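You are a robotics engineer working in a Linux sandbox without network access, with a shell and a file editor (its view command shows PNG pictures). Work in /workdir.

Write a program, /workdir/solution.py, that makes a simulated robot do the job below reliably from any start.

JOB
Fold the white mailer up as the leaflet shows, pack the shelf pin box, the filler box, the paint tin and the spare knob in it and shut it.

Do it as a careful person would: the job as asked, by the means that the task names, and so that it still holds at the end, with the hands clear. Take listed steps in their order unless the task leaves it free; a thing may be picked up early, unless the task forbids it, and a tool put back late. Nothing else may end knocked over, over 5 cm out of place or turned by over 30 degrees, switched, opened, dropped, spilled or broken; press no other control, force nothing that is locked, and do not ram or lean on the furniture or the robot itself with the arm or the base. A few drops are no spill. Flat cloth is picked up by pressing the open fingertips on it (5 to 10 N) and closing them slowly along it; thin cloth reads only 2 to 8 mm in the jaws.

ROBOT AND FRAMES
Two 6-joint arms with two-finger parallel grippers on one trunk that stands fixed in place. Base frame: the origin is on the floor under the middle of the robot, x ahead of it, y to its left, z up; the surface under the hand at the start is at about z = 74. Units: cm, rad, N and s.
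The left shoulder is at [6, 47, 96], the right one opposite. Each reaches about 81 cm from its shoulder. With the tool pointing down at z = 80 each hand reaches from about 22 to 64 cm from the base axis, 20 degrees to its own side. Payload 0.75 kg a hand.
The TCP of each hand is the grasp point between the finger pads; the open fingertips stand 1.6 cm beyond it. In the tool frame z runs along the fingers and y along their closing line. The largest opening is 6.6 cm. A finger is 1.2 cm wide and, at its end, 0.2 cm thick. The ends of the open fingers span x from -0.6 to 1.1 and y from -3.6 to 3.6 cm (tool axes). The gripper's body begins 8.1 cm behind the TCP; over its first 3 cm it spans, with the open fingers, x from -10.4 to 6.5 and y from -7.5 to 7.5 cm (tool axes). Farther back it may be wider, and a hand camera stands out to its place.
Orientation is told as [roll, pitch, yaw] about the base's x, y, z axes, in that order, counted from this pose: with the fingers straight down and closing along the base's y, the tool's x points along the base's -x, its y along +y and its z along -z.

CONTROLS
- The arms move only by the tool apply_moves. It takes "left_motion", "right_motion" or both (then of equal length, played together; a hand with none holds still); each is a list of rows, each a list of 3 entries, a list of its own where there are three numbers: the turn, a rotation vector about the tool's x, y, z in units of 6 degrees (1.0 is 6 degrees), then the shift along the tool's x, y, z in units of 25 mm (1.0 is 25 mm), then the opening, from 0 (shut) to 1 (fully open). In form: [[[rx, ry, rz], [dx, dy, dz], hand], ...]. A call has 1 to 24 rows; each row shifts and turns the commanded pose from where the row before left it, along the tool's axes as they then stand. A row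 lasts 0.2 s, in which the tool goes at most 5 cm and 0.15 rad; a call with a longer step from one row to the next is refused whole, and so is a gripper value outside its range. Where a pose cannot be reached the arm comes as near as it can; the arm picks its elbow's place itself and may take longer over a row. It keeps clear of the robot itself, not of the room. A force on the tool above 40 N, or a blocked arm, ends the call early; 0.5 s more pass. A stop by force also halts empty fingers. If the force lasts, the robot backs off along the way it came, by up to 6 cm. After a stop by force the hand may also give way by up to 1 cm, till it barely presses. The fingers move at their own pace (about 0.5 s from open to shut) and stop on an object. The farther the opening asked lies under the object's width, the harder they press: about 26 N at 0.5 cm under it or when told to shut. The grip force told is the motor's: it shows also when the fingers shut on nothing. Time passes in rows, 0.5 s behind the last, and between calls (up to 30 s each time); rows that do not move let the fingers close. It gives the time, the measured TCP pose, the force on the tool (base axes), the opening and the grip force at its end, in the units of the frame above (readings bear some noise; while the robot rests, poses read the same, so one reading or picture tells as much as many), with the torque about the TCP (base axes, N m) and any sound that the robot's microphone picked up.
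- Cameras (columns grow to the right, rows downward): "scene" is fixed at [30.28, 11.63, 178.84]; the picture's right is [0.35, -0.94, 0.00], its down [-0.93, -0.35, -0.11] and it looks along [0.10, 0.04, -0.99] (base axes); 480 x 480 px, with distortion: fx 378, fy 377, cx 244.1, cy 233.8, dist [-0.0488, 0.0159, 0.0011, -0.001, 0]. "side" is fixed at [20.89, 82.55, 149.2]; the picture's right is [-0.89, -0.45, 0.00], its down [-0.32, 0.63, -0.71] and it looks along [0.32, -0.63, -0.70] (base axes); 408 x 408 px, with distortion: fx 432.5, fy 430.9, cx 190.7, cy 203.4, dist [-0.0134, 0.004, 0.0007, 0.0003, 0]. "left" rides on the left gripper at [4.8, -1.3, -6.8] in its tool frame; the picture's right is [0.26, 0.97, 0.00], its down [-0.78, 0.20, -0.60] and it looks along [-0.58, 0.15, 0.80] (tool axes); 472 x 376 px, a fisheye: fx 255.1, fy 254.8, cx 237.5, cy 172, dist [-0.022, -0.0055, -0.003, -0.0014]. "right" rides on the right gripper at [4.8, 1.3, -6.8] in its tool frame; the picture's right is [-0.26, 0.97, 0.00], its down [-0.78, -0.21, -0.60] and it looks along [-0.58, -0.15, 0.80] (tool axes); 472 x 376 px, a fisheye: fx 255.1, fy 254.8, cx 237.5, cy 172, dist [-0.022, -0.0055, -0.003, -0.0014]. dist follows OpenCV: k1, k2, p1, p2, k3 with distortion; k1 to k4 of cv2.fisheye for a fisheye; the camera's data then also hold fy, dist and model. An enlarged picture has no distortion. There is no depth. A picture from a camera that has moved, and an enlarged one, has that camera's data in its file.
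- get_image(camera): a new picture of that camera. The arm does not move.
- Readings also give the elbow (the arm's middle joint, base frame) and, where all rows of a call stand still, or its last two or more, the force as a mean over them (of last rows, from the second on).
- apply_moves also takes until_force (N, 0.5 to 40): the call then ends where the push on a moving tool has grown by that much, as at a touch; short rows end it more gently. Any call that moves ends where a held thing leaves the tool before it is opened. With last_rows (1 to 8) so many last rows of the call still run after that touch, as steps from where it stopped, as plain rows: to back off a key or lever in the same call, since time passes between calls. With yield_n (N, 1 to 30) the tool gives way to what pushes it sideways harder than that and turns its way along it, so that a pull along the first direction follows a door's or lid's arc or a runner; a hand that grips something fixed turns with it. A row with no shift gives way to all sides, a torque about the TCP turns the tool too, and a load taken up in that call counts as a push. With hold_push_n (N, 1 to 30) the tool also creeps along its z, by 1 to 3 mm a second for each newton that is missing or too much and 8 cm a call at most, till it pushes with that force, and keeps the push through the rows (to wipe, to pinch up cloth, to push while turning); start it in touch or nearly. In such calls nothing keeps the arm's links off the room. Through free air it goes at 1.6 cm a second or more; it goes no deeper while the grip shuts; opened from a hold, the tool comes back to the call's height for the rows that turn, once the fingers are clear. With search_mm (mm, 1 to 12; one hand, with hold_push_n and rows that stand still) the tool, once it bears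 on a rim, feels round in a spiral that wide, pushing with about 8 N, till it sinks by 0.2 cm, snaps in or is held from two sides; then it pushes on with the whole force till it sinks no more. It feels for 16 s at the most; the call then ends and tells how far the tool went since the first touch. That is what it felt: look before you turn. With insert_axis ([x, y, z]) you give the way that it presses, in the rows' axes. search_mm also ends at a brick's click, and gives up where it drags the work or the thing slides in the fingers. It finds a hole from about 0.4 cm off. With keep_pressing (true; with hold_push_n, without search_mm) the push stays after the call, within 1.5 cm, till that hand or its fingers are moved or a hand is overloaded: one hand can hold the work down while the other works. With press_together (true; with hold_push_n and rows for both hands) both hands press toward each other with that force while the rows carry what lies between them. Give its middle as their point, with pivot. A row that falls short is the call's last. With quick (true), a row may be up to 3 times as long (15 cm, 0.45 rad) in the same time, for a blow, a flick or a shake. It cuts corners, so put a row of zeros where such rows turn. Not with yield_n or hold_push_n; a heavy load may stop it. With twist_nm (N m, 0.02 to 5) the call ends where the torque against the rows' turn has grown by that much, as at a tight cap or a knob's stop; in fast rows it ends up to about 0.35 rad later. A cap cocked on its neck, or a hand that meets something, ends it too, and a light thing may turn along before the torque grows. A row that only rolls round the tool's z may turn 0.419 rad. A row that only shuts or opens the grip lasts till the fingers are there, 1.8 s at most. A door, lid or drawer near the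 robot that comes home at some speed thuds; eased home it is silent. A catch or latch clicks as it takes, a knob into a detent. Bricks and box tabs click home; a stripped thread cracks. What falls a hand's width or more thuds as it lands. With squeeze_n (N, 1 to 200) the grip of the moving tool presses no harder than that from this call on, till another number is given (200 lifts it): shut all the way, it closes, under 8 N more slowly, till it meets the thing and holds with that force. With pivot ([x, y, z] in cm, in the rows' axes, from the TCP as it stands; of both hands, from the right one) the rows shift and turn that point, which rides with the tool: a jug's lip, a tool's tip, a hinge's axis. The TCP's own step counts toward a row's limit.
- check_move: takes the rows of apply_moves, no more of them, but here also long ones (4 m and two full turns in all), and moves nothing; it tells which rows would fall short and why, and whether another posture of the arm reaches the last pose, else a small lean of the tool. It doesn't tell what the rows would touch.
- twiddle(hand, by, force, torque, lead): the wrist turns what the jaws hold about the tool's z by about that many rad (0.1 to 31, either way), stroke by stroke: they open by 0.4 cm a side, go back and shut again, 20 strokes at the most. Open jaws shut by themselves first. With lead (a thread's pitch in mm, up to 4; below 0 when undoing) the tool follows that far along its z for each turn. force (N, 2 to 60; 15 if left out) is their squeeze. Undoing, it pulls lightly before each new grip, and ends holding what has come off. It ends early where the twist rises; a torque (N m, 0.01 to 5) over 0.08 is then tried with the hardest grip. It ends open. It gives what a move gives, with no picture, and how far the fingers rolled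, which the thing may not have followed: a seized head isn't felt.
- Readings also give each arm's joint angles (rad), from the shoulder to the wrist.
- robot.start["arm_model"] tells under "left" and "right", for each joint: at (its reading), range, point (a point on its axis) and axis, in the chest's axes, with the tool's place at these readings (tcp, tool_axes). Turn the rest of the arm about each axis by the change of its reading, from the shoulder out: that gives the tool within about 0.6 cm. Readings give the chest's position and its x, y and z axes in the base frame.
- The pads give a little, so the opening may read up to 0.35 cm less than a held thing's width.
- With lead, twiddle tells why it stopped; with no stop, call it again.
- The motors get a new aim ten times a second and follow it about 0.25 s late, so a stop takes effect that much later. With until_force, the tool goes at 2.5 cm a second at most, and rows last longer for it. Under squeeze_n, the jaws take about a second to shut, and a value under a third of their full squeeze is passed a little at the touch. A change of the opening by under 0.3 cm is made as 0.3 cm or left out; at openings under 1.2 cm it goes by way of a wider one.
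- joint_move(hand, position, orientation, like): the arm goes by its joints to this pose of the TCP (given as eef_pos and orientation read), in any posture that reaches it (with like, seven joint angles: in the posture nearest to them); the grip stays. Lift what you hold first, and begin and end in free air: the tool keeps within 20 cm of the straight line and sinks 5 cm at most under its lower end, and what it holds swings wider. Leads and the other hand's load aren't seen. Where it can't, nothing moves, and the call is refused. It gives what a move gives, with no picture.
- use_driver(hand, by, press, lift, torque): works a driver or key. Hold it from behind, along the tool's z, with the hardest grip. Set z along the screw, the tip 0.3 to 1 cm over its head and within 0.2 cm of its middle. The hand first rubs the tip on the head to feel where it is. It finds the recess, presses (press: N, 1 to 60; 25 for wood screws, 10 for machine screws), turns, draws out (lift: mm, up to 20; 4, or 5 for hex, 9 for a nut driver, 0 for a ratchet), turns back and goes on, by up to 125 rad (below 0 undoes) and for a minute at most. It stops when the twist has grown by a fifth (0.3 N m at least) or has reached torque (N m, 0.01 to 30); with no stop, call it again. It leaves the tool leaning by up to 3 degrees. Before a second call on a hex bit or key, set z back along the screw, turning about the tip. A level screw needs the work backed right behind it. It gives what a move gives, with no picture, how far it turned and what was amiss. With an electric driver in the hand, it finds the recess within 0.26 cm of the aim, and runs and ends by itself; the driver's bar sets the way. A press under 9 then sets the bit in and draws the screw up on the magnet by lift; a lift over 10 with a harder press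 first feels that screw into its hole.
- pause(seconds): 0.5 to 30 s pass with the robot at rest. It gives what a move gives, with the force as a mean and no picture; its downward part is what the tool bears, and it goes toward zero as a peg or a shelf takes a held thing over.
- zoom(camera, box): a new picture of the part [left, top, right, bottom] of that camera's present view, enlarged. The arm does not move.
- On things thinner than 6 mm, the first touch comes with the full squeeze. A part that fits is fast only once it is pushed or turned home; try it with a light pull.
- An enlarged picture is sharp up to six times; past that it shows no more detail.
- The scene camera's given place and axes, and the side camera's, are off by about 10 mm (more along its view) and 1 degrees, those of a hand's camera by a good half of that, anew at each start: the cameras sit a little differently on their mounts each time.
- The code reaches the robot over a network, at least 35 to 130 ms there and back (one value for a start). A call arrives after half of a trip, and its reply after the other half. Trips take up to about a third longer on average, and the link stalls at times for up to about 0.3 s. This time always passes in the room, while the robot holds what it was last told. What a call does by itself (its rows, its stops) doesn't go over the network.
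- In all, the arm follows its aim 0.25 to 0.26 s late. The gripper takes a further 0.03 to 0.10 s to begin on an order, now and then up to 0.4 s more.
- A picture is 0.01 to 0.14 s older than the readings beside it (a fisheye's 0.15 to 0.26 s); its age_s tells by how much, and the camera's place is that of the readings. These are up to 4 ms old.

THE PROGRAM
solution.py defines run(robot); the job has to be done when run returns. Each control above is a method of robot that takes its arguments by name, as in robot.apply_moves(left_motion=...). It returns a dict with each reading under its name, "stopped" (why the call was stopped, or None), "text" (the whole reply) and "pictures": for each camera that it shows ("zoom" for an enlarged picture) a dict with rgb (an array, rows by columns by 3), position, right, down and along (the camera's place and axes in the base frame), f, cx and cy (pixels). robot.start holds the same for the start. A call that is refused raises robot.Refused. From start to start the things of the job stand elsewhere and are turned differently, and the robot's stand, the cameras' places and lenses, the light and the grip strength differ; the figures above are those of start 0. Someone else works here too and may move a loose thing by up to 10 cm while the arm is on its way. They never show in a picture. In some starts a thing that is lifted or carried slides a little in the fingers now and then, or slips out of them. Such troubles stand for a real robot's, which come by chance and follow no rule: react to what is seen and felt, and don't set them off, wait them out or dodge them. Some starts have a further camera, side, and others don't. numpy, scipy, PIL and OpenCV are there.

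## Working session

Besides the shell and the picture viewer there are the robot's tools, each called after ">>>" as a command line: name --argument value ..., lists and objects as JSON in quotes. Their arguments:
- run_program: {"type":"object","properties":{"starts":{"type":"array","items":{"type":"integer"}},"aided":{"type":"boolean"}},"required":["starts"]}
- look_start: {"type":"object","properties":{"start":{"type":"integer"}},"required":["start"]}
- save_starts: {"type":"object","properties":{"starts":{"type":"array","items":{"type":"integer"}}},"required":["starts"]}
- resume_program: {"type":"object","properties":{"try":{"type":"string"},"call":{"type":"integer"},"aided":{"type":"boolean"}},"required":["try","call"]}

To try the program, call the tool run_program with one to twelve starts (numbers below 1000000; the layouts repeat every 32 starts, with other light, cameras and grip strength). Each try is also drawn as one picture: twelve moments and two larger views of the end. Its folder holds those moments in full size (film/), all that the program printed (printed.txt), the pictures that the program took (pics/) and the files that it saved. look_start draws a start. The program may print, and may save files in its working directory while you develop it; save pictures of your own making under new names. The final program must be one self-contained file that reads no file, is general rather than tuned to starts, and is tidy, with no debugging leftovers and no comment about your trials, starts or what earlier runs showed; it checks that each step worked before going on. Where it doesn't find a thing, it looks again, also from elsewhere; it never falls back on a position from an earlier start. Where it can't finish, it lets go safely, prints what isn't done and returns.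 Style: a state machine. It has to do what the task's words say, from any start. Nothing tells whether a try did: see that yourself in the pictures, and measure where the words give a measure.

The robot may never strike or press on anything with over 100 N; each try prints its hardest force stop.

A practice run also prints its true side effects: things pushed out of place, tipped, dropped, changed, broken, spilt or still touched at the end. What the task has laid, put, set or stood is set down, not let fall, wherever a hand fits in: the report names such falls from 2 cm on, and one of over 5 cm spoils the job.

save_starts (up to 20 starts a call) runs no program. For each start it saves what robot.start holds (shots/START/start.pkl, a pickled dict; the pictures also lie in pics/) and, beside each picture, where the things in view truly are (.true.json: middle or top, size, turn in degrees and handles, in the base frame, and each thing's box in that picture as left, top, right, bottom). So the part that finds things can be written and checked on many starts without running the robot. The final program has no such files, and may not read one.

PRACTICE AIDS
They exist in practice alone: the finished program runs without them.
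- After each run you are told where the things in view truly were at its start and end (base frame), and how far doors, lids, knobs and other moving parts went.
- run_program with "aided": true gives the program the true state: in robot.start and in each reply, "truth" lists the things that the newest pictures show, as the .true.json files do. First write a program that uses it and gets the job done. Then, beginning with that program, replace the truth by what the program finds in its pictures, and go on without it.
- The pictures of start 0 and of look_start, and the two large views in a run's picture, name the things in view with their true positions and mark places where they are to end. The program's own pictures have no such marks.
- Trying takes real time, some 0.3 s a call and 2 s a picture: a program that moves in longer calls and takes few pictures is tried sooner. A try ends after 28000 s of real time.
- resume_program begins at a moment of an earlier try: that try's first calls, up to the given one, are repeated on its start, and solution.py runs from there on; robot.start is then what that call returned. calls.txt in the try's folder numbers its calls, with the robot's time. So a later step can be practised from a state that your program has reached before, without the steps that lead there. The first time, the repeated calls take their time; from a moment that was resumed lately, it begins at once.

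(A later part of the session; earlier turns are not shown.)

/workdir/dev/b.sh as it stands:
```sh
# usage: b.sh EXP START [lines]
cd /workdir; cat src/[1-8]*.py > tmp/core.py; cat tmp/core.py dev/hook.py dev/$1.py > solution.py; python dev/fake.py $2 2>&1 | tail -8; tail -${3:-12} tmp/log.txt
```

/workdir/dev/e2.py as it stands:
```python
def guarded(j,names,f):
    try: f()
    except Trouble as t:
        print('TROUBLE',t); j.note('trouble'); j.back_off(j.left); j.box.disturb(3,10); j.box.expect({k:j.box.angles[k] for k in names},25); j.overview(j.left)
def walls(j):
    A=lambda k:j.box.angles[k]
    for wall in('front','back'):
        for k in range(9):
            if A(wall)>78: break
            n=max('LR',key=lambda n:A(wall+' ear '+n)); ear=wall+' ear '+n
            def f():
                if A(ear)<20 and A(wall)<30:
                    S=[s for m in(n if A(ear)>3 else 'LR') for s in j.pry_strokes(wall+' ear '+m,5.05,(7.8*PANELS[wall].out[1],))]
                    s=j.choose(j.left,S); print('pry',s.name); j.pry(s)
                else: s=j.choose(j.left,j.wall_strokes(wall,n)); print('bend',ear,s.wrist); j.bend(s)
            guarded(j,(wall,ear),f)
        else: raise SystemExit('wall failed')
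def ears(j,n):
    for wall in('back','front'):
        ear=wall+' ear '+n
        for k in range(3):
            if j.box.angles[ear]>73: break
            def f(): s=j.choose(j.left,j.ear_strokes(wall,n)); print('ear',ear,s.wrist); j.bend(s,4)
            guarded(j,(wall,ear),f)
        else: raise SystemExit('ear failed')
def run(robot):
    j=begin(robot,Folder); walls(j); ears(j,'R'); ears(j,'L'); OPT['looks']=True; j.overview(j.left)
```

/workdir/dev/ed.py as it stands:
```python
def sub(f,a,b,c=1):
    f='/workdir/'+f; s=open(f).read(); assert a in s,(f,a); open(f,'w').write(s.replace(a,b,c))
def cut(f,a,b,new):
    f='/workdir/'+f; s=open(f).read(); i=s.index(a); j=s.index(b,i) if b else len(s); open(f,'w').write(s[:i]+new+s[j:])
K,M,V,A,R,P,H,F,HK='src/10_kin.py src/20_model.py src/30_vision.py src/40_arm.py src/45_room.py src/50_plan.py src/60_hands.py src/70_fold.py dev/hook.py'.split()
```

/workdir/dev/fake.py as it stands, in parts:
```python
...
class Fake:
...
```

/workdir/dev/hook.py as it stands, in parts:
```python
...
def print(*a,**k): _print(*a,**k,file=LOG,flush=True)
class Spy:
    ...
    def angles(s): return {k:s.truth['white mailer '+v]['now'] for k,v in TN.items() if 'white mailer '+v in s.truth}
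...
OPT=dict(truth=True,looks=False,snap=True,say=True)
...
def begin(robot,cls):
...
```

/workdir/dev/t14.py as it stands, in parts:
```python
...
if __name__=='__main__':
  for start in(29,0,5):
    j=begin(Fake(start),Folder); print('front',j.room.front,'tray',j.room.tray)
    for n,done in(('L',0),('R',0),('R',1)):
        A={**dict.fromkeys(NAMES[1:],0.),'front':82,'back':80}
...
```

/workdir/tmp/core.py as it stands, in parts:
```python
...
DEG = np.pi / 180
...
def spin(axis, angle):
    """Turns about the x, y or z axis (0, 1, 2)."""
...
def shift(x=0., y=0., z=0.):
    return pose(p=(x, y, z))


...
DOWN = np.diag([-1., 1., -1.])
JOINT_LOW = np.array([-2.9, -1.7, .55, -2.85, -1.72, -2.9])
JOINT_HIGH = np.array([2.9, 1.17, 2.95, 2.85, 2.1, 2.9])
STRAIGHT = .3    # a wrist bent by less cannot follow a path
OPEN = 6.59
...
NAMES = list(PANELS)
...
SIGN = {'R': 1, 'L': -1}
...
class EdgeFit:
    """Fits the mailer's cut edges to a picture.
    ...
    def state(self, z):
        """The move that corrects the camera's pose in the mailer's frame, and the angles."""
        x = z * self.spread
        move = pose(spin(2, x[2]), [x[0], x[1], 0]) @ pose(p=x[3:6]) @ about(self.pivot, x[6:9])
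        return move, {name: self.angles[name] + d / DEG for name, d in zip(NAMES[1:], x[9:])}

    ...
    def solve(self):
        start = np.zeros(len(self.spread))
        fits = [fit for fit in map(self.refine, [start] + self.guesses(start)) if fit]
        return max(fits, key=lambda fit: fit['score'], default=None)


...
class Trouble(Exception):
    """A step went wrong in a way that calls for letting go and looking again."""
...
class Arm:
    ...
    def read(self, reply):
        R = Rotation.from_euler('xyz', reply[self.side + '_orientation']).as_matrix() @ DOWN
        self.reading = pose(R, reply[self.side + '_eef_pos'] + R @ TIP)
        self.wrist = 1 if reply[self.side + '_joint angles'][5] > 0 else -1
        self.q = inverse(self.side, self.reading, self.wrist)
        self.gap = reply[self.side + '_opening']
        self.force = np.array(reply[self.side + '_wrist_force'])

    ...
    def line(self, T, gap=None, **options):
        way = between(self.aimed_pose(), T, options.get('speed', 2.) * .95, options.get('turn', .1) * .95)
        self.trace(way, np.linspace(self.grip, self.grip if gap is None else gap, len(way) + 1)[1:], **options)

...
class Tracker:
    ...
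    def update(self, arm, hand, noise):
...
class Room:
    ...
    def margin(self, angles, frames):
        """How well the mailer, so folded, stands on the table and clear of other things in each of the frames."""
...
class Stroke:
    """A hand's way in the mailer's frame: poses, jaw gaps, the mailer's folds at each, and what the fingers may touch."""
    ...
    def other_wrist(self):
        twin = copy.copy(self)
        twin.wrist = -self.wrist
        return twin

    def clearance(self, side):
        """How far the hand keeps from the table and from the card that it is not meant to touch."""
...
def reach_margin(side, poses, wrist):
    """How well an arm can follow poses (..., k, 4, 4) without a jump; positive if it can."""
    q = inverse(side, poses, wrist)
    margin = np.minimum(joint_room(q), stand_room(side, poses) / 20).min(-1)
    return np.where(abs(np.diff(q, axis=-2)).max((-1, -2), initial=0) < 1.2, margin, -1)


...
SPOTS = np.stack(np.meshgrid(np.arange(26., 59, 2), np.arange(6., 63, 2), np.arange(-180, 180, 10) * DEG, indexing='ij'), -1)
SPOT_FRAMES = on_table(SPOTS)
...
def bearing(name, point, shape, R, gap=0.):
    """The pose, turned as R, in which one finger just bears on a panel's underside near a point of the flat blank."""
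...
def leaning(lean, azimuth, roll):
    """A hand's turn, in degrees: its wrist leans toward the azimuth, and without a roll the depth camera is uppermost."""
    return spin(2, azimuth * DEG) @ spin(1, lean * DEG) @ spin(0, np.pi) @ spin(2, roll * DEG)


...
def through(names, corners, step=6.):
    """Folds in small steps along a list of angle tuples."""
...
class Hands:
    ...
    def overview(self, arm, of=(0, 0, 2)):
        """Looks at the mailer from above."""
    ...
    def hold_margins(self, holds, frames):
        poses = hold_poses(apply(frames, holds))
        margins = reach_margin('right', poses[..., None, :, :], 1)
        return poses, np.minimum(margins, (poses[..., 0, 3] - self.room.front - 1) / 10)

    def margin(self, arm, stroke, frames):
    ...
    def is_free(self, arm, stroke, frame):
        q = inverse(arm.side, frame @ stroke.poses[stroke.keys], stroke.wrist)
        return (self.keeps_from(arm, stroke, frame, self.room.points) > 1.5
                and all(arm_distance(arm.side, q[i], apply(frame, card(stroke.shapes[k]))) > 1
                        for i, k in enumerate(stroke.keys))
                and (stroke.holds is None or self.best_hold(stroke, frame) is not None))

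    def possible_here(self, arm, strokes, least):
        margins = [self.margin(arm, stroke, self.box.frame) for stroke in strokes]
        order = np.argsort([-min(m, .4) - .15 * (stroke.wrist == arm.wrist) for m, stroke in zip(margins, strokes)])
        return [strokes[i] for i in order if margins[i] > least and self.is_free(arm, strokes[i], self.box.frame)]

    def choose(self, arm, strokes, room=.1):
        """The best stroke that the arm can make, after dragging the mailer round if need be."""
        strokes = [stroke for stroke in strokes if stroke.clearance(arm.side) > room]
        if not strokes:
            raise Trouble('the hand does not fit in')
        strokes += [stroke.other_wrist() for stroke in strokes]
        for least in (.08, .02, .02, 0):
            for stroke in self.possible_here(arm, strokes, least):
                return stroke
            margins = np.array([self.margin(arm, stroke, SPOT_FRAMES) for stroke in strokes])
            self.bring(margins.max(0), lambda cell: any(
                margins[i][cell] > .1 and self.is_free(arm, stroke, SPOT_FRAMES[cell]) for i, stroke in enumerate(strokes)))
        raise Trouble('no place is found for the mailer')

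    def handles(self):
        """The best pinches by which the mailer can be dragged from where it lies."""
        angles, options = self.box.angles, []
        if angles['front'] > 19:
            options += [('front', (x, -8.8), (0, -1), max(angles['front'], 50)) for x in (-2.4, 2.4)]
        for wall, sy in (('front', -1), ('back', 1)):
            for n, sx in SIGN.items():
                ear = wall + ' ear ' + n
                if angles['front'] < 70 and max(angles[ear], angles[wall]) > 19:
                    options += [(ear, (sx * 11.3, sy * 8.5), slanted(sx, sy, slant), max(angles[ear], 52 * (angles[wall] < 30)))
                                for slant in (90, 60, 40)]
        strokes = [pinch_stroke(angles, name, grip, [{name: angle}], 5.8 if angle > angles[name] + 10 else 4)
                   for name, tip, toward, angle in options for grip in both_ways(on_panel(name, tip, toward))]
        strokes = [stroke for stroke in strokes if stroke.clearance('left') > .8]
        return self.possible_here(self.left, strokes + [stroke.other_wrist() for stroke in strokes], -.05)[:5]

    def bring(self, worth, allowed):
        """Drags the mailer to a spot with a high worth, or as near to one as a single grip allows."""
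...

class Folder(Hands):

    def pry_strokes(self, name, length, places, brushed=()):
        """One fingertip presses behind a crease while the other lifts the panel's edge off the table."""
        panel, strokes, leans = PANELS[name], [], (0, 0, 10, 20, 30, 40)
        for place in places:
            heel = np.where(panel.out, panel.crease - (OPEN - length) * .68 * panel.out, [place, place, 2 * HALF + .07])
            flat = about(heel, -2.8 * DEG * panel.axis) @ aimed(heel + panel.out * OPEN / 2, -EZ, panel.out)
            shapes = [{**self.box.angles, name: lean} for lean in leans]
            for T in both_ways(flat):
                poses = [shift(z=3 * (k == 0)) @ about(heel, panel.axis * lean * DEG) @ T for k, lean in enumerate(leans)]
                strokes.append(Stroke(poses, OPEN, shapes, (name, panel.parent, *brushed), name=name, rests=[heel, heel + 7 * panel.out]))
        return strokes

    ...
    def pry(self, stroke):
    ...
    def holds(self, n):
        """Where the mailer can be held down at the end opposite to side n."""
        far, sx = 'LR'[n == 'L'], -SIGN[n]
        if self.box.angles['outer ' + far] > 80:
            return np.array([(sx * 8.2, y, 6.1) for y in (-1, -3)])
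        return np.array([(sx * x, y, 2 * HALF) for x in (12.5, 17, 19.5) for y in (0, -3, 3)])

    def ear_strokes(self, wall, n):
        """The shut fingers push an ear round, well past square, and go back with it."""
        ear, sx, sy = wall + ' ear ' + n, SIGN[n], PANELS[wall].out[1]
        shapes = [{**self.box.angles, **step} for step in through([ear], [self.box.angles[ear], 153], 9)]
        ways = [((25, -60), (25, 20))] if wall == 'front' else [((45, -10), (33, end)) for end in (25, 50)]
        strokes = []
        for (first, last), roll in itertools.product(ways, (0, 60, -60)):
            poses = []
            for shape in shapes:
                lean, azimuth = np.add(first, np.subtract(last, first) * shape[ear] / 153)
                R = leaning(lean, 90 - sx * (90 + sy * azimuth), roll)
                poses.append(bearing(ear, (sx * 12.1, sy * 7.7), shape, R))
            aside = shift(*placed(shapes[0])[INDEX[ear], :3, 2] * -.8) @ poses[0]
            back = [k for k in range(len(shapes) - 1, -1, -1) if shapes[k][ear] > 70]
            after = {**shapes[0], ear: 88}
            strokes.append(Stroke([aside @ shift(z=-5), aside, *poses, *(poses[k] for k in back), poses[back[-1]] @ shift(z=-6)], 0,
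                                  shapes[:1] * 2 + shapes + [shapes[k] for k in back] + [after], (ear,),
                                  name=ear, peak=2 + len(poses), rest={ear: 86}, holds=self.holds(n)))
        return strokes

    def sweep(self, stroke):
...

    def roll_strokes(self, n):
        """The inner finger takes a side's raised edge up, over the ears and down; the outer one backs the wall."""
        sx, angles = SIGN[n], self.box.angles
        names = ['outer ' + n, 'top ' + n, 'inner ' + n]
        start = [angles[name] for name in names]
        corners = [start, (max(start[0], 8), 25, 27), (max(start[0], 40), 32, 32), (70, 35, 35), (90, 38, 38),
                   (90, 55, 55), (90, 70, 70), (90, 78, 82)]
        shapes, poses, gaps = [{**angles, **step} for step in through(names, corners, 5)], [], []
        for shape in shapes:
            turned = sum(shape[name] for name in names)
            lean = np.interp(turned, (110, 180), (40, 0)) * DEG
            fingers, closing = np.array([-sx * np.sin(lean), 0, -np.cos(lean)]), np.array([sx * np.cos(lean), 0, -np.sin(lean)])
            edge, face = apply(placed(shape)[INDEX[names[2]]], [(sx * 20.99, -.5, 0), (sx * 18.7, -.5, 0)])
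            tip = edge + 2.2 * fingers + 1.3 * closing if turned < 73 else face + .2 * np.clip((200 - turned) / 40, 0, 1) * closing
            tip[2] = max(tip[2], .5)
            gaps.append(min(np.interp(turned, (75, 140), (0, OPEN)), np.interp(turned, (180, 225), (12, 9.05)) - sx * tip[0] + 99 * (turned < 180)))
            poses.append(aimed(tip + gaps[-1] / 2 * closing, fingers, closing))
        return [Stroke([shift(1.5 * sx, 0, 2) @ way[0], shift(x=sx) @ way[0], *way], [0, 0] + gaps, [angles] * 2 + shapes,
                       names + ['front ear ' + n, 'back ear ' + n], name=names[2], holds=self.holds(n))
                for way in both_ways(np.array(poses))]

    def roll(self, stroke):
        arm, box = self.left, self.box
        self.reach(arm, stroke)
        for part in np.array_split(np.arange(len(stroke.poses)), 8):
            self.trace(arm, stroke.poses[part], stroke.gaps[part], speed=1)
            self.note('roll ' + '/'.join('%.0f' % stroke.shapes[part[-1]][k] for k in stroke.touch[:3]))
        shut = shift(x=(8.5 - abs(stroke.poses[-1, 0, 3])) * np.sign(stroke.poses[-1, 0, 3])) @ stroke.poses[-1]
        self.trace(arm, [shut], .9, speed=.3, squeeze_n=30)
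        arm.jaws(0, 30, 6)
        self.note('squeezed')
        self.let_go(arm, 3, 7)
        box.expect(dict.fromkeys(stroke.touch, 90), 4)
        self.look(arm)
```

```bash
cd /workdir && python - <<'EOF'
exec(open('/workdir/dev/ed.py').read())
sub(K,'STRAIGHT = .3 ','STRAIGHT = .2 ')
sub(F,"ways = [((25, -60), (25, 20))] if wall == 'front' else [((45, -10), (33, end)) for end in (25, 50)]",
"ways = WAYS[wall]")
sub(F,"class Folder(Hands):","WAYS = {'front': [((25, -60), (25, 20))], 'back': [((45, -10), (33, 50))]}\nROLLS = [0]\n\n\nclass Folder(Hands):")
sub(F,"itertools.product(ways, (0, 60, -60))","itertools.product(ways, ROLLS)")
EOF
cat src/[1-8]*.py > tmp/core.py
cat > dev/t15.py <<'EOF'
__name__='x'
exec(open('/workdir/dev/t14.py').read())
j=begin(Fake(29),Folder); j.room.front=24
A={**dict.fromkeys(NAMES[1:],0.),'front':82,'back':80}; j.box.angles=A; st=j.room.margin(A,SPOT_FRAMES)
sel=(SPOTS[...,1]<42)&(st>0)&(abs(abs(SPOTS[...,2])-90*DEG)<45*DEG)
for n in 'LR':
  hm=j.hold_margins(j.holds(n),SPOT_FRAMES)[1].max(-1); idx=sel&(hm>.1); FRS=SPOT_FRAMES[idx]; print(n,len(FRS))
  for wall in('back','front'):
    out=[]
    cands=[((l0,a0),(l1,a1)) for l0 in(38,48) for a0 in(-10,10) for l1 in(25,35,45) for a1 in(30,45,60)] if wall=='back' else [((l0,a0),(l1,a1)) for l0 in(12,25,38) for a0 in(-60,-25) for l1 in(22,35) for a1 in(0,25,50)]
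    for w in cands:
      for roll in(0,45,-45):
        WAYS[wall]=[w]; ROLLS[:]=[roll]; s=j.ear_strokes(wall,n)[0]; c=s.clearance('left')
        if c>.4:
          for br in(1,-1): out.append(((reach_margin('left',FRS[:,None]@s.poses[s.keys],br)>.1).sum(),w,roll,br,round(c,1)))
    print(n,wall,*sorted(out)[::-1][:7],sep='\n   ')
    A[wall+' ear '+n]=85
  for wall in('back','front'): A[wall+' ear '+n]=0
EOF
time python dev/t15.py 2>&1 | sed 's/np.int64//;s/np.float64//' | cut -c1-200
```

```text
begin TRUE [46.4, 25.6, 74.1] -66 
L 596
L
   back
   ((380), ((38, 10), (45, 30)), 0, -1, (0.5))
   ((342), ((48, 10), (45, 30)), 0, -1, (0.5))
   ((334), ((38, 10), (45, 30)), 0, 1, (0.5))
   ((326), ((38, -10), (45, 30)), 0, -1, (0.5))
   ((304), ((48, 10), (45, 30)), 0, 1, (0.5))
   ((285), ((38, 10), (35, 45)), 0, -1, (0.8))
   ((283), ((38, 10), (35, 45)), 0, 1, (0.8))
L
   front
   ((413), ((12, -25), (22, 0)), -45, 1, (0.6))
   ((407), ((12, -25), (22, 25)), -45, 1, (0.9))
   ((398), ((12, -25), (35, 0)), -45, 1, (1.1))
   ((393), ((12, -25), (22, 0)), 0, 1, (1.5))
   ((388), ((12, -25), (22, 25)), 0, 1, (1.2))
   ((381), ((25, -25), (22, 0)), -45, 1, (0.8))
   ((380), ((12, -25), (35, 0)), 0, 1, (1.1))
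R 619
R
   back
   ((378), ((38, 10), (25, 60)), -45, 1, (0.4))
   ((367), ((38, 10), (35, 45)), -45, 1, (0.9))
   ((360), ((48, 10), (25, 60)), -45, 1, (0.4))
   ((360), ((38, 10), (45, 30)), 0, 1, (0.5))
   ((349), ((38, 10), (35, 60)), -45, 1, (1.1))
   ((348), ((48, 10), (35, 45)), -45, 1, (0.9))
   ((347), ((48, -10), (25, 60)), -45, 1, (0.4))
R
   front
   ((471), ((12, -25), (35, 0)), -45, 1, (0.8))
   ((469), ((12, -25), (22, 0)), -45, 1, (1.2))
   ((466), ((12, -25), (22, 0)), 0, 1, (1.5))
   ((460), ((12, -25), (35, 0)), 0, 1, (1.1))
   ((437), ((12, -60), (35, 0)), -45, 1, (0.8))
   ((429), ((12, -60), (22, 0)), -45, 1, (1.2))
   ((427), ((12, -25), (35, 25)), -45, 1, (1.4))
real	0m33.711s
user	0m30.655s
sys	0m2.857s
```

```bash
cd /workdir && python - <<'EOF'
exec(open('/workdir/dev/ed.py').read())
sub(F,"WAYS = {'front': [((25, -60), (25, 20))], 'back': [((45, -10), (33, 50))]}\nROLLS = [0]\n\n\n","")
sub(F,"ways = WAYS[wall]","ways = [((14, -25), (24, 20))] if wall == 'front' else [((38, 5), (43, 34)), ((38, 5), (35, 48))]")
sub(F,"itertools.product(ways, ROLLS)","itertools.product(ways, (0, -45))")
sub('dev/t14.py',"for start in(29,0,5):","for start in(29,5):")
sub('dev/t14.py',"(('L',0),('R',0),('R',1))","(('L',0),('R',1))")
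EOF
cat src/[1-8]*.py > tmp/core.py; time python dev/t14.py 2>&1 | cut -c1-200
```

```text
begin TRUE [46.4, 25.6, 74.1] -66 
front 28.5 tray [ 47.   -14.     2.62]
back ear L       0.36  242 .....+######+....................... [  36.   20. -100.]
front ear L      0.38  416 ..+#########++++.................... [  46.   16. -120.]
pry              0.54 2301 ..........+########################+ [46. 38. 70.]
0:5.1table 3:3.1table 6:5.1table 9:5.8b:iL 12:6.2b:iL 15:6.9f:wL 18:5.5b:wL 20:4.6b:wL 23:3.8b:wL 26:1.6b:T 29:-1.3b:T 32:-1.7b:T 35:-1.9b:T 38:-2.0b:L
0:5.1table 3:3.1table 6:5.1table 9:6.0b:iL 12:6.6b:iL 15:7.0b:wL 18:5.2b:wL 20:4.0b:wL 23:2.5b:wL 26:2.2b:wL 29:2.1b:wL 32:1.8b:wL 35:1.6b:wL 38:1.5b:wL
roll             0.12    2 ......+............................. [  40.   34. -120.]
ALL              -0.07    0 .................................... [ 54.   6. -30.]
back ear R       0.39  247 ......................+######+...... [38. 10. 70.]
front ear R      0.37  219 ......................+#######...... [38. 16. 70.]
pry              0.54 3213 #######...........+################# [ 46.  56. 110.]
roll             0.46  260 ........................######+..... [36.  6. 80.]
ALL              0.37  180 ........................#####+...... [38. 16. 70.]
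Traceback (most recent call last):
  File "/workdir/dev/t14.py", line 11, in <module>
    j=begin(Fake(start),Folder); print('front',j.room.front,'tray',j.room.tray)
            ~~~~^^^^^^^
  File "<string>", line 16, in __init__
AttributeError: 'list' object has no attribute 'rpy'
real	0m34.715s
user	0m25.777s
sys	0m8.576s
```

```bash
cd /workdir && python - <<'EOF'
import pickle
s=pickle.load(open('/workdir/shots/29/start.pkl','rb'))
print([ (round(j['range'][0],2),round(j['range'][1],2)) for j in s['arm_model']['left']['joints']] if 'joints' in s['arm_model']['left'] else s['arm_model']['left'])
exec(open('/workdir/dev/ed.py').read())
sub(K,"JOINT_LOW = np.array([-2.9, -1.7, .55, -2.85, -1.72, -2.9])","JOINT_LOW = np.array([-2.9, -1.7, .55, -3., -1.72, -3.03])")
sub(K,"JOINT_HIGH = np.array([2.9, 1.17, 2.95, 2.85, 2.1, 2.9])","JOINT_HIGH = np.array([2.9, 1.17, 2.95, 3., 2.1, 3.03])")
cut(F,"        shapes, poses, gaps = [{**angles","    def roll(self",'''        shapes = [{**angles, **step} for step in through(names, corners, 5)]
        turned = np.array([sum(shape[name] for name in names) for shape in shapes])
        strokes = []
        for roll, twist in itertools.product((90, -90), (0, 60, -60)):
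            poses, gaps = [], []
            for shape, now in zip(shapes, turned):
                R = leaning(np.interp(now, (105, 175), (40, 0)), 90 - 90 * sx, roll + np.interp(now, (80, 140), (twist, 0)))
                T = bearing(names[2], (sx * np.interp(now, (20, 75), (19.9, 18.7)), -.5), shape, R)
                T[2, 3] = max(T[2, 3], .6)
                gaps.append(min(np.interp(now, (125, 165), (0, OPEN)), np.interp(now, (180, 225), (12, 9.05)) - sx * T[0, 3] + 9 * (now < 180)))
                poses.append(T @ shift(y=gaps[-1] / 2 * np.sign(sx * R[0, 1])))
            strokes.append(Stroke([shift(1.5 * sx, 0, 2) @ poses[0], shift(x=sx) @ poses[0], *poses], [0, 0] + gaps, [angles] * 2 + shapes,
                                  names + ['front ear ' + n, 'back ear ' + n], name=names[2], holds=self.holds(n)))
        return strokes

''')
EOF
cat src/[1-8]*.py > tmp/core.py
cat > dev/t15.py <<'EOF'
__name__='x'
exec(open('/workdir/dev/t14.py').read())
j=begin(Fake(29),Folder); j.room.front=24
for n,done in(('L',0),('L',1),('R',0)):
    A={**dict.fromkeys(NAMES[1:],0.),'front':82,'back':80,'front ear '+n:85,'back ear '+n:85,'inner '+n:20}
    if done: A.update({k+' R':90 for k in('outer','top','inner','front ear','back ear')})
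    j.box.angles=A; st=j.room.margin(A,SPOT_FRAMES); print(n,done)
    for i,s in enumerate(j.roll_strokes(n)):
        c=s.clearance('left')
        if c>0:
          for t in(s,s.other_wrist()):
            M=j.margin(j.left,t,SPOT_FRAMES)
            if M.max()>.1: line(' %d w%d c%.1f'%(i,t.wrist,c),M,st)
for T,g,sh in zip(s.poses,s.gaps,s.shapes): print(T[:3,3].round(1),round(g,1),[round(sh[k]) for k in s.touch[:3]],end='; ')
EOF
time python dev/t15.py 2>&1 | sed 's/np.int64//;s/np.float64//' | cut -c1-1800
```

```text
{'at': [0.64472, 0.28676, 0.0, 1.40674, -0.00035, 1.47166, 0.64106], 'range': [[-3.05433, 3.05433], [-1.81514, 1.22173], [0.0, 0.0], [0.03491, 3.10669], [-3.05433, 3.05433], [-1.8326, 2.19911], [-3.05433, 3.05433]], 'point': [[6.0, 47.0, -4.8], [6.0, 47.0, 0.0], [6.0, 47.0, 0.0], [17.35, 38.47, 27.09], [33.21, 26.54, 24.64], [41.14, 20.57, 23.42], [40.95, 20.73, 12.95]], 'axis': [[0.0, 0.0, -1.0], [0.601, 0.7993, 0.0], [0.0, 0.0, 0.0], [0.601, 0.7993, 0.0], [-0.7932, 0.5965, 0.1224], [0.601, 0.7992, 0.0004], [0.0186, -0.0145, 0.9997]], 'slides': [False, False, False, False, False, False, False], 'tcp': [40.78, 20.86, 3.45], 'tool_axes': [[-0.9998, 0.0029, 0.0179], [0.0031, 0.9999, 0.0144], [-0.0178, 0.0145, -0.9997]]}
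begin TRUE [46.4, 25.6, 74.1] -66 
L 0
 0 w1 c1.5       0.16   17 .....+#+............................ [  42.   30. -120.]
 1 w1 c1.5       0.15   13 .....+#+............................ [  42.   30. -120.]
 2 w1 c1.5       0.15    4 ..........++........................ [ 54.  16. -70.]
L 1
 0 w1 c1.5       0.11    4 .....+.............................. [  38.   24. -130.]
 1 w1 c1.5       0.11    2 .....+.............................. [  38.   24. -130.]
 2 w1 c1.5       0.26   44 .........###+....................... [ 54.  10. -80.]
R 0
 3 w1 c1.5       0.43  407 .......................########..... [34. 16. 90.]
 4 w1 c1.5       0.42  409 .......................########..... [38. 16. 80.]
 5 w1 c1.5       0.42  402 .......................########..... [38. 16. 80.]
[22.  -0.5  2.6] 0.0 [0, 0, 20]; [21.5 -0.5  0.6] 0.0 [0, 0, 20]; [20.5 -0.5  0.6] 0.0 [0, 0, 20]; [20.3 -0.5  0.6] 0.0 [1, 4, 21]; [19.9 -0.5  1.3] 0.0 [3, 8, 22]; [19.6 -0.5  2.1] 0.0 [4, 12, 24]; [19.  -0.5  2.9] 0.0 [5, 17, 25]; [18.5 -0.5  3.5] 0.0 [7, 21, 26]; [17.9 -0.5  4. ] 0.0 [8, 25, 27]; [17.2 -0.5  4.8] 0.0 [13, 26, 28]; [16.5 -0.5  5.4] 0.0 [17, 27, 28]; [15.9 -0.5  6. ] 0.0 [22, 28, 29]; [15.2 -0.5  6.6] 0.0 [26, 29, 30]; [14.6 -0.5  7.1] 0.0 [31, 30, 31]; [13.8 -0.5  7.5] 0.0 [35, 31, 31]; [13.  -0.5  7.9] 0.0 [40, 32, 32]; [12.4 -0.5  8.2] 0.0 [44, 32, 32]; [11.6 -0.5  8.4] 0.0 [49, 33, 33]; [11.  -0.5  8.5] 0.0 [53, 33, 33]; [10.3 -0.5  8.7] 0.0 [57, 34, 34]; [ 9.9 -0.4  8.5] 0.8 [61, 34, 34]; [ 9.6 -0.4  8.3] 1.6 [66, 35, 35]; [ 9.3 -0.5  8.1] 2.5 [70, 35, 35]; [ 9.1 -0.5  7.9] 3.3 [74, 36, 36]; [ 8.9 -0.5  7.7] 4.2 [78, 36, 36]; [ 8.8 -0.5  7.5] 5.0 [82, 37, 37]; [ 8.6 -0.5  7.3] 5.9 [86, 37, 37]; [ 8.4 -0.5  7.2] 6.6 [90, 38, 38]; [ 8.3 -0.5  6.9] 6.6 [90, 42, 42]; [ 8.2 -0.5  6.4] 6.6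 [90, 46, 46]; [ 8.1 -0.5  5.9] 6.3 [90, 51, 51]; [ 7.9 -0.5  5.3] 5.6 [90, 55, 55]; [ 7.7 -0.5  4.9] 5.0 [90, 59, 59]; [ 7.5 -0.5  4.5] 4.4 [90, 62, 62]; [ 7.4 -0.5  4.1] 3.6 [90, 66, 66]; [ 7.4 -0.5  3.8] 3.3 [90, 70, 70]; [ 7.6 -0.5  3.5] 3.0 [90, 73, 74]; [ 7.7 -0.5  3.3] 2.7 [90, 75, 78]; [ 7.8 -0.5  3.1] 2.5 [90, 78, 82]; 
real	0m31.373s
user	0m23.049s
sys	0m8.180s
```

```bash
cd /workdir && python - <<'EOF'
exec(open('/workdir/dev/ed.py').read())
sub(K,"JOINT_LOW = np.array([-2.9, -1.7, .55, -3., -1.72, -3.03])","JOINT_LOW = np.array([-2.9, -1.7, .55, -2.9, -1.72, -2.9])")
sub(K,"JOINT_HIGH = np.array([2.9, 1.17, 2.95, 3., 2.1, 3.03])","JOINT_HIGH = np.array([2.9, 1.17, 2.95, 2.9, 2.1, 2.9])")
sub(F,"for roll, twist in itertools.product((90, -90), (0, 60, -60)):","for roll, y, aslant in ((-90 * sx, -.5, 0), (90 * sx, -2.8, 10)):")
sub(F,"R = leaning(np.interp(now, (105, 175), (40, 0)), 90 - 90 * sx, roll + np.interp(now, (80, 140), (twist, 0)))","R = leaning(np.interp(now, (105, 175), (38, 0)), 90 - 90 * sx, roll)\n                R = spin(0, np.interp(now, (130, 190), (0, aslant)) * DEG) @ R")
sub(F,"(19.9, 18.7)), -.5), shape, R)","(19.9, 18.7)), y), shape, R)")
sub('dev/t15.py',"        if c>0:","        print(why(s)[-90:])\n        if c>-.5:")
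sub('dev/t15.py',"for T,g,sh","if 0:\n  for T,g,sh")
EOF
cat src/[1-8]*.py > tmp/core.py; python dev/t15.py 2>&1 | sed 's/np.int64//;s/np.float64//' | cut -c1-200
```

```text
begin TRUE [46.4, 25.6, 74.1] -66 
L 0
wL 18:3.6b:wL 20:3.0b:wL 23:2.5b:wL 26:2.3b:wL 29:2.1b:wL 32:1.8b:wL 35:1.6b:wL 38:1.5b:wL
 0 w1 c1.5       0.12    4 .....++............................. [  40.   34. -120.]
 15:5.9f:F 18:4.9f:F 20:4.5f:F 23:3.0b:T 26:1.8b:T 29:2.5b:T 32:2.5b:T 35:2.2b:L 38:2.1f:F
 1 w1 c1.8       0.39  389 .....#######+....................... [  42.   16. -110.]
L 1
wL 18:3.6b:wL 20:3.0b:wL 23:2.5b:wL 26:2.3b:wL 29:2.1b:wL 32:1.8b:wL 35:1.6b:wL 38:1.5b:wL
 15:5.9f:F 18:4.9f:F 20:4.5f:F 23:3.0b:T 26:1.8b:T 29:2.5b:T 32:2.5b:T 35:2.2b:L 38:2.1f:F
 1 w1 c1.8       0.38  432 .....########....................... [  42.   14. -100.]
R 0
b:wR 18:3.4b:wR 20:3.0b:wR 23:2.6b:wR 26:2.3b:wR 29:2.1b:L 32:1.9b:wR 35:1.7b:L 38:1.5b:wR
 0 w1 c1.5       0.43  419 .......................########..... [34. 16. 90.]
 15:5.9f:F 18:4.9f:F 20:4.5f:F 23:3.0b:T 26:1.8b:T 29:2.5b:T 32:2.5b:T 35:2.2b:L 38:2.1f:F
```

```bash
cd /workdir && python - <<'EOF'
exec(open('/workdir/dev/ed.py').read())
cut(H,'    def choose(self','    def handles(self','''    def fitting(self, strokes):
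        strokes = [stroke for stroke in strokes if stroke.clearance('left') > .1]
        if not strokes:
            raise Trouble('the hand does not fit in')
        return strokes + [stroke.other_wrist() for stroke in strokes]

    def worth(self, groups):
        """For each spot, how well the left arm could make a stroke of every group there."""
        worth = np.where(self.room.margin(self.box.angles, SPOT_FRAMES) > 0, .35, -1)
        for strokes in groups:
            if strokes[0].holds is not None:
                good = worth > .1
                worth[good] = np.minimum(worth[good], self.hold_margins(strokes[0].holds, SPOT_FRAMES[good])[1].max(-1))
            good = worth > .1
            if good.any():
                worth[good] = np.minimum(worth[good], np.max([self.margin(self.left, s, SPOT_FRAMES[good]) for s in strokes], 0))
        return worth

    def choose(self, strokes, *later):
        """The best of the strokes; first the mailer is dragged round, if need be, to where the later ones also suit."""
        groups = [self.fitting(group) for group in (strokes, *later)]
        for least in (.08, .02, .02, 0):
            for stroke in self.possible(groups[0], self.box.frame, least):
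                return stroke
            worth = self.worth(groups)
            while len(groups) > 1 and (worth > .1).sum() < 3:
                groups.pop()
                worth = self.worth(groups)
            self.bring(worth, lambda cell: all(self.possible(group, SPOT_FRAMES[cell], .1) for group in groups))
        raise Trouble('no place is found for the mailer')

''')
cut(H,'    def possible_here(self','    def fitting(','''    def possible(self, strokes, frame, least):
        """The strokes that the left arm can make with the mailer in this frame, the best first."""
        arm = self.left
        margins = [self.margin(arm, stroke, frame) for stroke in strokes]
        order = np.argsort([-min(m, .4) - .15 * (stroke.wrist == arm.wrist) for m, stroke in zip(margins, strokes)])
        return [strokes[i] for i in order if margins[i] > least and self.is_free(arm, strokes[i], frame)]

''')
sub(H,"self.possible_here(self.left, strokes + [stroke.other_wrist() for stroke in strokes], -.05)[:5]","self.possible(strokes + [stroke.other_wrist() for stroke in strokes], self.box.frame, -.05)[:5]")
sub(F,"def pry_strokes(self, name,","def pry_strokes(self, angles, name,")
sub(F,"[{**self.box.angles, name: lean}","[{**angles, name: lean}")
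sub(F,"def ear_strokes(self, wall, n):","def ear_strokes(self, angles, wall, n):")
sub(F,"[{**self.box.angles, **step} for step in through([ear], [self.box.angles[ear], 153], 9)]","[{**angles, **step} for step in through([ear], [angles[ear], 153], 9)]")
sub(F,"def roll_strokes(self, n):","def roll_strokes(self, angles, n):")
sub(F,"sx, angles = SIGN[n], self.box.angles\n        names = ['outer ' + n, 'top ' + n, 'inner ' + n]","sx, names = SIGN[n], ['outer ' + n, 'top ' + n, 'inner ' + n]")
sub(F,"    def roll_strokes(",'''    def side_pries(self, angles, n):
        return self.pry_strokes(angles, 'inner ' + n, 5.68, (0,), ('outer ' + n, 'front ear ' + n, 'back ear ' + n))

    def roll_strokes(''')
sub('dev/e2.py',"j.pry_strokes(wall+","j.pry_strokes(j.box.angles,wall+")
sub('dev/e2.py',"j.choose(j.left,S)","j.choose(S)")
sub('dev/e2.py',"j.choose(j.left,j.wall","j.choose(j.wall")
sub('dev/e2.py',"A(wall)>78","A(wall)>74")
cut('dev/e2.py','def ears(j,n):',None,'''def ears(j,n):
    for wall in('back','front'):
        ear=wall+' ear '+n
        for k in range(3):
            A=j.box.angles
            if A[ear]>73: break
            def f():
                B={**A,'back ear '+n:86}; C={**B,'front ear '+n:86}
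                s=j.choose(j.ear_strokes(A,wall,n),j.ear_strokes(B,'front',n),j.roll_strokes({**C,'inner '+n:20},n),j.side_pries(C,n)); print('ear',ear,s.wrist); j.sweep(s)
            guarded(j,(wall,ear),f)
        else: raise SystemExit('ear failed')
def side(j,n):
    N=[k+' '+n for k in('outer','top','inner')]
    for k in range(4):
        A=j.box.angles
        if sum(A[k] for k in N)>19: break
        def f(): s=j.choose(j.side_pries(A,n)); print('pry',s.wrist); j.pry(s)
        guarded(j,N,f)
    else: raise SystemExit('pry failed')
    s=j.choose(j.roll_strokes(j.box.angles,n)); print('roll',s.wrist); j.roll(s)
def run(robot):
    j=begin(robot,Folder); walls(j); ears(j,'R'); side(j,'R'); OPT['looks']=True; j.overview(j.left)
''')
EOF
time NOW='{"front wall":80,"back wall":79,"left front ear":9,"left back ear":9}' AT='[54.3,63.1,68]' sh dev/b.sh e2 29 30; grep -n "^ *4[01] " runs/039_start29/calls.txt | cut -c1-100; sed -n '1,3p;316,320p' runs/039_start29/calls.txt | cut -c1-100
```

```text
FAKE ok 48 calls 70.20000000000046
begin TRUE [54.3, 63.1, 74.1] 68 F=80 B=79 feL=9
drag by front to [40. 20. 70.]
ear back ear R 1
ear front ear R 1
pry 1
    miss out -0.04 along -0.88 z -0.97 tilt -0.0 F [-0. -0.  1.] push 12
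roll 1
40:40 54.4 s get_image
41:41 61.1 s apply_moves
1 0.8 s joint_move
2 1.0 s get_image
3 2.1 s joint_move
316 572.8 s apply_moves
317 574.0 s apply_moves
318 574.2 s get_image
319 579.8 s apply_moves
320 584.8 s joint_move
real	0m6.898s
user	0m6.280s
sys	0m0.816s
```

>>> resume_program --try "039_start29" --call 318 --aided true

```text
start 29: the program crashed; ended at 741 s after 99 calls; force stops 0; side effects: spares right inner is still touched; spares left inner is still touched; picture: runs/040_start29/film.png
truly, at the start (base frame, cm): white mailer middle [46.4, 25.6, 74.1], turned -66.0 degrees; shelf pin box middle [46.0, -19.1, 75.4], turned 152.0 degrees; white mailer inside top [46.8, 25.8, 74.3], turned -66.0 degrees; filler box middle [39.9, -14.3, 75.3], turned -125.0 degrees; paint tin middle [51.1, -10.9, 75.5], turned 148.0 degrees; spare knob middle [44.9, -6.6, 75.5], turned 148.0 degrees; white mailer front wall middle [38.9, 22.2, 74.1], turned to 0.0 degrees (shut 90.0, open 0.0); white mailer right front ear middle [43.4, 12.3, 74.1], turned to -0.0 degrees (shut 90.0, open 0.0); white mailer right outer wall middle [51.3, 14.9, 74.1], turned to -0.0 degrees (shut 90.0, open 0.0); white mailer left front ear middle [34.5, 32.1, 74.1], turned to -0.0 degrees (shut 90.0, open 0.0); white mailer right wall top middle [52.6, 11.9, 74.1], turned to 0.0 degrees (shut 90.0, open 0.0); white mailer left outer wall middle [41.6, 36.3, 74.1], turned to -0.0 degrees (shut 90.0, open 0.0); white mailer back wall middle [54.0, 29.0, 74.1], turned to -0.0 degrees (shut 90.0, open 0.0); white mailer right inner wall middle [53.9, 9.0, 74.1], turned to 0.0 degrees (shut 90.0, open 0.0); white mailer right back ear middle [58.3, 19.1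, 74.1], turned to 0.0 degrees (shut 90.0, open 0.0); shallow blue tray middle [45.4, -13.0, 74.7], turned 148.0 degrees
truly, at the end (base frame, cm): white mailer middle [42.6, 18.7, 74.2], turned 64.0 degrees; shelf pin box middle [46.0, -19.1, 75.4], turned 152.0 degrees; white mailer inside top [42.2, 18.9, 74.3], turned 64.0 degrees; filler box middle [39.9, -14.3, 75.3], turned -125.0 degrees; paint tin middle [51.1, -10.9, 75.5], turned 148.0 degrees; spare knob middle [44.9, -6.6, 75.5], turned 148.0 degrees; white mailer right inner wall middle [46.1, 26.1, 81.1], turned to 82.2 degrees (shut 90.0, open 0.0); white mailer right wall top middle [47.3, 28.5, 80.0], turned to 10.4 degrees (shut 90.0, open 0.0); white mailer left inner wall middle [34.7, 2.3, 74.1], turned to 0.1 degrees (shut 90.0, open 0.0); white mailer left wall top middle [36.1, 5.2, 74.1], turned to -0.0 degrees (shut 90.0, open 0.0); white mailer right front ear middle [50.1, 24.7, 77.6], turned to 86.7 degrees (shut 90.0, open 0.0); white mailer right outer wall middle [46.9, 27.5, 76.9], turned to 70.4 degrees (shut 90.0, open 0.0); white mailer right back ear middle [42.6, 28.3, 77.6], turned to 86.0 degrees (shut 90.0, open 0.0); white mailer left outer wall middle [37.5, 8.1, 74.2], turned to -0.0 degrees (shut 90.0, open 0.0); white mailer left front ear middle [43.3, 6.3, 76.9], turned to 9.2 degrees (shut 90.0, open 0.0); white mailer right lid wing middle [38.3, 31.7, 84.5], turned to -1.1 degrees (shut 90.0, open 0.0)
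truly, parts that move: white mailer front wall turns from 90 (shut) to 0 (open) degrees: 0 at the start, 0 to 136.3 on the way, 69.6 at the end; white mailer right front ear turns from 90 (shut) to 0 (open) degrees: -0 at the start, -1.9 to 152.3 on the way, 86.7 at the end; white mailer right outer wall turns from 90 (shut) to 0 (open) degrees: -0 at the start, -0.1 to 92.3 on the way, 70.4 at the end; white mailer left front ear turns from 90 (shut) to 0 (open) degrees: -0 at the start, -1.1 to 14.4 on the way, 9.2 at the end; white mailer right wall top turns from 90 (shut) to 0 (open) degrees: 0 at the start, -0.3 to 23.9 on the way, 10.4 at the end; white mailer left outer wall turns from 90 (shut) to 0 (open) degrees: -0 at the start, -0.1 to 2.8 on the way, -0 at the end; white mailer back wall turns from 90 (shut) to 0 (open) degrees: -0 at the start, -0 to 136.9 on the way, 68.4 at the end; white mailer right inner wall turns from 90 (shut) to 0 (open) degrees: 0 at the start, 0 to 121.1 on the way, 82.2 at the end
Traceback (most recent call last):
  File "solution.py", line 1591, in run
    j=begin(robot,Folder); walls(j); ears(j,'R'); side(j,'R'); OPT['looks']=True; j.overview(j.left)
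                                                  ~~~~^^^^^^^
  File "solution.py", line 1589, in side
    s=j.choose(j.roll_strokes(j.box.angles,n)); print('roll',s.wrist); j.roll(s)
                                                                       ~~~~~~^^^
  File "solution.py", line 1459, in roll
    self.let_go(arm, 3, 7)
    ~~~~~~~~~~~^^^^^^^^^^^
  File "solution.py", line 1290, in let_go
    arm.line(arm.aimed_pose() @ shift(z=-back))
    ~~~~~~~~^^^^^^^^^^^^^^^^^^^^^^^^^^^^^^^^^^^
  File "solution.py", line 671, in line
    self.trace(way, np.linspace(self.grip, self.grip if gap is None else gap, len(way) + 1)[1:], **options)
    ~~~~~~~~~~^^^^^^^^^^^^^^^^^^^^^^^^^^^^^^^^^^^^^^^^^^^^^^^^^^^^^^^^^^^^^^^^^^^^^^^^^^^^^^^^^^^^^^^^^^^^^
  File "solution.py", line 667, in trace
    self.follow(self.aim_for(np.array(poses)), gaps, **options)
    ~~~~~~~~~~~^^^^^^^^^^^^^^^^^^^^^^^^^^^^^^^^^^^^^^^^^^^^^^^^
  File "solution.py", line 663, in follow
    raise Trouble(reply['stopped'])
<run_path>.Trouble: stopped in row 3 (left hand): the held thing left the tool; the commanded pose is now the measured one
```

```bash
cd /workdir && cat runs/040_start29/log.txt | cut -c1-180
```

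```text
begin TRUE [54.3, 63.1, 74.1] 68 F=80 B=79 feL=9 beL=9
  look12l  0.80/169 est [53.7 62.7] 69  TRUE [54.3, 63.1, 74.1] 68 F=80 B=79 feL=9 beL=9
drag by front to [40. 20. 70.]
  look14l  0.83/79 est [54.3 62.3] 69  TRUE [54.3, 63.1, 74.1] 68 F=80 B=79 feL=9 beL=9
  look21l  0.89/58 est [39.7 19.2] 70 B=79 TRUE [40.3, 19.7, 74.1] 70 F=78 B=76 feL=9 beL=9
ear back ear R 1
  look27r  0.89/104 est [40.  19.5] 70  TRUE [40.3, 19.7, 74.1] 70 F=78? B=76? feL=9 beL=9
  held@30 gap 0.00 Fz 14 TRUE [40.3, 19.7, 74.2] 70 F=78? B=76? feL=9 beL=9
  look31l  0.69/81 est [40.2 19.3] 70  TRUE [40.3, 19.7, 74.2] 70 F=78? B=76? feL=9 beL=9
  peak@34 gap 0.00 Fz 4 TRUE [41.4, 18.7, 74.6] 67 tilt 3 F=78? B=91 feL=9 beL=9? oL=3 beR=69
  look36l  0.65/84 est [42.2 18.3] 63 beR=86 TRUE [42.7, 18.3, 74.2] 64 F=78? B=91? feL=9 beL=9 beR=38
    with truth True 0.76
ear back ear R 1
  look38l  0.85/105 est [42.6 18. ] 64  TRUE [42.7, 18.4, 74.2] 64 F=78? B=91? feL=9 beL=9? beR=38
  peak@41 gap 0.00 Fz -4 TRUE [42.6, 18.4, 74.2] 64 F=78? B=68 feL=9 beL=9? beR=147
  look43l FAIL 0.51/84 est [42.6 18. ] 64  TRUE [42.6, 18.4, 74.2] 64 F=78? B=68? feL=9 beL=9? beR=86
    with truth False 0.52
ear front ear R 1
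  look45l  0.72/69 est [42.7 18. ] 64  TRUE [42.6, 18.5, 74.2] 64 F=78 B=68? feL=9 beL=9 beR=86?
  peak@48 gap 0.00 Fz 4 TRUE [42.6, 18.6, 74.2] 64 F=69 B=68 feL=9 beL=9? feR=152 beR=86
  look50l  0.65/88 est [42.6 18. ] 64  TRUE [42.6, 18.6, 74.2] 64 F=69? B=68? feL=9 beL=9 feR=89 beR=86
pry 1
  look52l  0.76/59 est [42.7 18. ] 64  TRUE [42.6, 18.6, 74.2] 64 F=69? B=68? feL=9 beL=9 feR=89 beR=86
  look56l  0.83/56 est [42.7 18.1] 64  TRUE [42.6, 18.6, 74.2] 64 F=69? B=68? feL=9 beL=9 feR=89 beR=86
    miss out 0.26 along -0.63 z -0.01 tilt 0.3 F [-2.  2. 19.] push 10
  lifted@60 gap 5.33 Fz 17 TRUE [42.6, 18.6, 74.2] 64 F=69? B=68? feL=9 beL=9 feR=89 beR=86 iR=35
  look62l  0.77/47 est [42.8 18.5] 64  TRUE [42.6, 18.6, 74.2] 64 F=69? B=68? feL=9 beL=9? feR=89 beR=86 iR=15
pry 1
  look65l  0.71/59 est [42.7 18.3] 64  TRUE [42.6, 18.6, 74.2] 64 F=69? B=68? feL=9 beL=9 feR=89 beR=86 iR=15
  look69l  0.81/51 est [42.8 18.3] 65  TRUE [42.6, 18.6, 74.2] 64 F=69? B=68? feL=9 beL=9 feR=89 beR=86 iR=15
    miss out -0.21 along -0.38 z -0.03 tilt 0.2 F [-9.  2. 20.] push 8
  lifted@73 gap 4.98 Fz 15 TRUE [42.7, 18.6, 74.2] 64 F=69? B=68? feL=9 beL=9 feR=89 beR=86 iR=52
  look75l  0.75/44 est [42.8 18.5] 64  TRUE [42.7, 18.6, 74.2] 64 F=69? B=68? feL=9 beL=9? feR=89 beR=86 iR=26
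roll 1
  look78l  0.63/78 est [42.9 18.4] 65  TRUE [42.7, 18.6, 74.2] 64 F=69? B=68? feL=9 beL=9 feR=89 beR=86? iR=26
  roll 3/10/26@80 gap 0.00 Fz -6 TRUE [42.7, 18.6, 74.2] 64 F=69? B=68? feL=9 beL=9 feR=89 beR=86 oR=4 tR=3 iR=32
  roll 17/27/28@82 gap 0.00 Fz -4 TRUE [42.7, 18.6, 74.3] 64 tilt 1 F=69? B=68? feL=9 beL=9 feR=89 beR=86 oR=11 tR=11 iR=51
  roll 40/32/32@84 gap 0.00 Fz -3 TRUE [42.7, 18.6, 74.2] 64 F=69? B=68? feL=9 beL=9? feR=89 beR=86 oR=36 tR=13 iR=59
  roll 61/34/34@86 gap 0.80 Fz -1 TRUE [42.7, 18.6, 74.2] 64 F=69? B=68? feL=9 beL=9? feR=89 beR=86 oR=61 tR=12 iR=59
  roll 82/37/37@88 gap 5.10 Fz -2 TRUE [42.7, 18.6, 74.2] 64 F=69? B=68? feL=9 beL=9? feR=89 beR=87 oR=85 tR=11 iR=59
  roll 90/51/51@90 gap 6.28 Fz 4 TRUE [42.7, 18.6, 74.2] 64 F=69 B=68? feL=9 beL=9? feR=96 beR=96 oR=92 tR=13 iR=85
  roll 90/66/66@92 gap 3.84 Fz 5 TRUE [42.7, 18.6, 74.2] 64 F=69 B=68? feL=9 beL=9? feR=90 beR=90 oR=90 tR=12 iR=114
  roll 90/78/82@94 gap 2.95 Fz 16 TRUE [42.7, 18.6, 74.1] 64 F=69 B=68? feL=9 beL=9? feR=90 beR=90 oR=90 tR=15 iR=121
  squeezed@97 gap 2.68 Fz 12 TRUE [42.7, 18.6, 74.1] 64 F=70 B=68? feL=9 beL=9? feR=89 beR=89 oR=90 tR=24 iR=116
```

View /workdir/runs/040_start29/m.png

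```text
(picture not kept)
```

```bash
cd /workdir
cat > dev/vl.py <<'EOF'
import pickle,sys
exec(open('/workdir/tmp/core.py').read())
np.set_printoptions(precision=2,suppress=True,linewidth=200)
def load(run):
    import glob; f=open(glob.glob('/workdir/runs/%s*/looks.pkl'%run)[0],'rb'); out=[]
    while True:
        try: out.append(pickle.load(f))
        except EOFError: return out
EOF
cat > dev/t16.py <<'EOF'
exec(open('/workdir/dev/vl.py').read())
for r in load('040'):
    if r['n']<36: continue
    best=None
    for b in(62,72,82,92):
        sp=r['spread'].copy(); sp[9:11]=6*DEG; A={**r['angles'],**r['truth'],'back':b}
        F=EdgeFit(r['picture'],r['camera'],r['pivot'],A,sp); f=F.solve()
        if f and(best is None or f['score']>best[0]['score']): best=(f,F)
    f,F=best; a=F.state(f['z'])[1]; sd=np.sqrt(np.diag(f['covariance'])[9:11])/DEG
    print(r['n'],'%.2f'%f['share'],'F %.0f B %.0f'%(a['front'],a['back']),sd,{k:r['truth'].get(k) for k in('front','back')})
EOF
python dev/t16.py
```

```text
36 0.45 F 77 B 84 [3.92 2.69] {'front': None, 'back': None}
38 0.85 F 78 B 79 [4.39 1.07] {'front': None, 'back': None}
43 0.80 F 77 B 68 [1.17 0.8 ] {'front': None, 'back': None}
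45 0.88 F 77 B 69 [0.68 1.47] {'front': 77.7, 'back': None}
50 0.90 F 69 B 69 [1.03 0.97] {'front': None, 'back': None}
52 0.77 F 78 B 62 [6. 6.] {'front': None, 'back': None}
56 0.82 F 78 B 62 [6. 6.] {'front': None, 'back': None}
62 0.82 F 78 B 71 [6.   5.52] {'front': None, 'back': None}
65 0.74 F 78 B 72 [6. 6.] {'front': None, 'back': None}
69 0.81 F 78 B 62 [6. 6.] {'front': None, 'back': None}
75 0.83 F 78 B 62 [6.  5.7] {'front': None, 'back': None}
78 0.83 F 70 B 60 [1.54 2.99] {'front': None, 'back': None}
```

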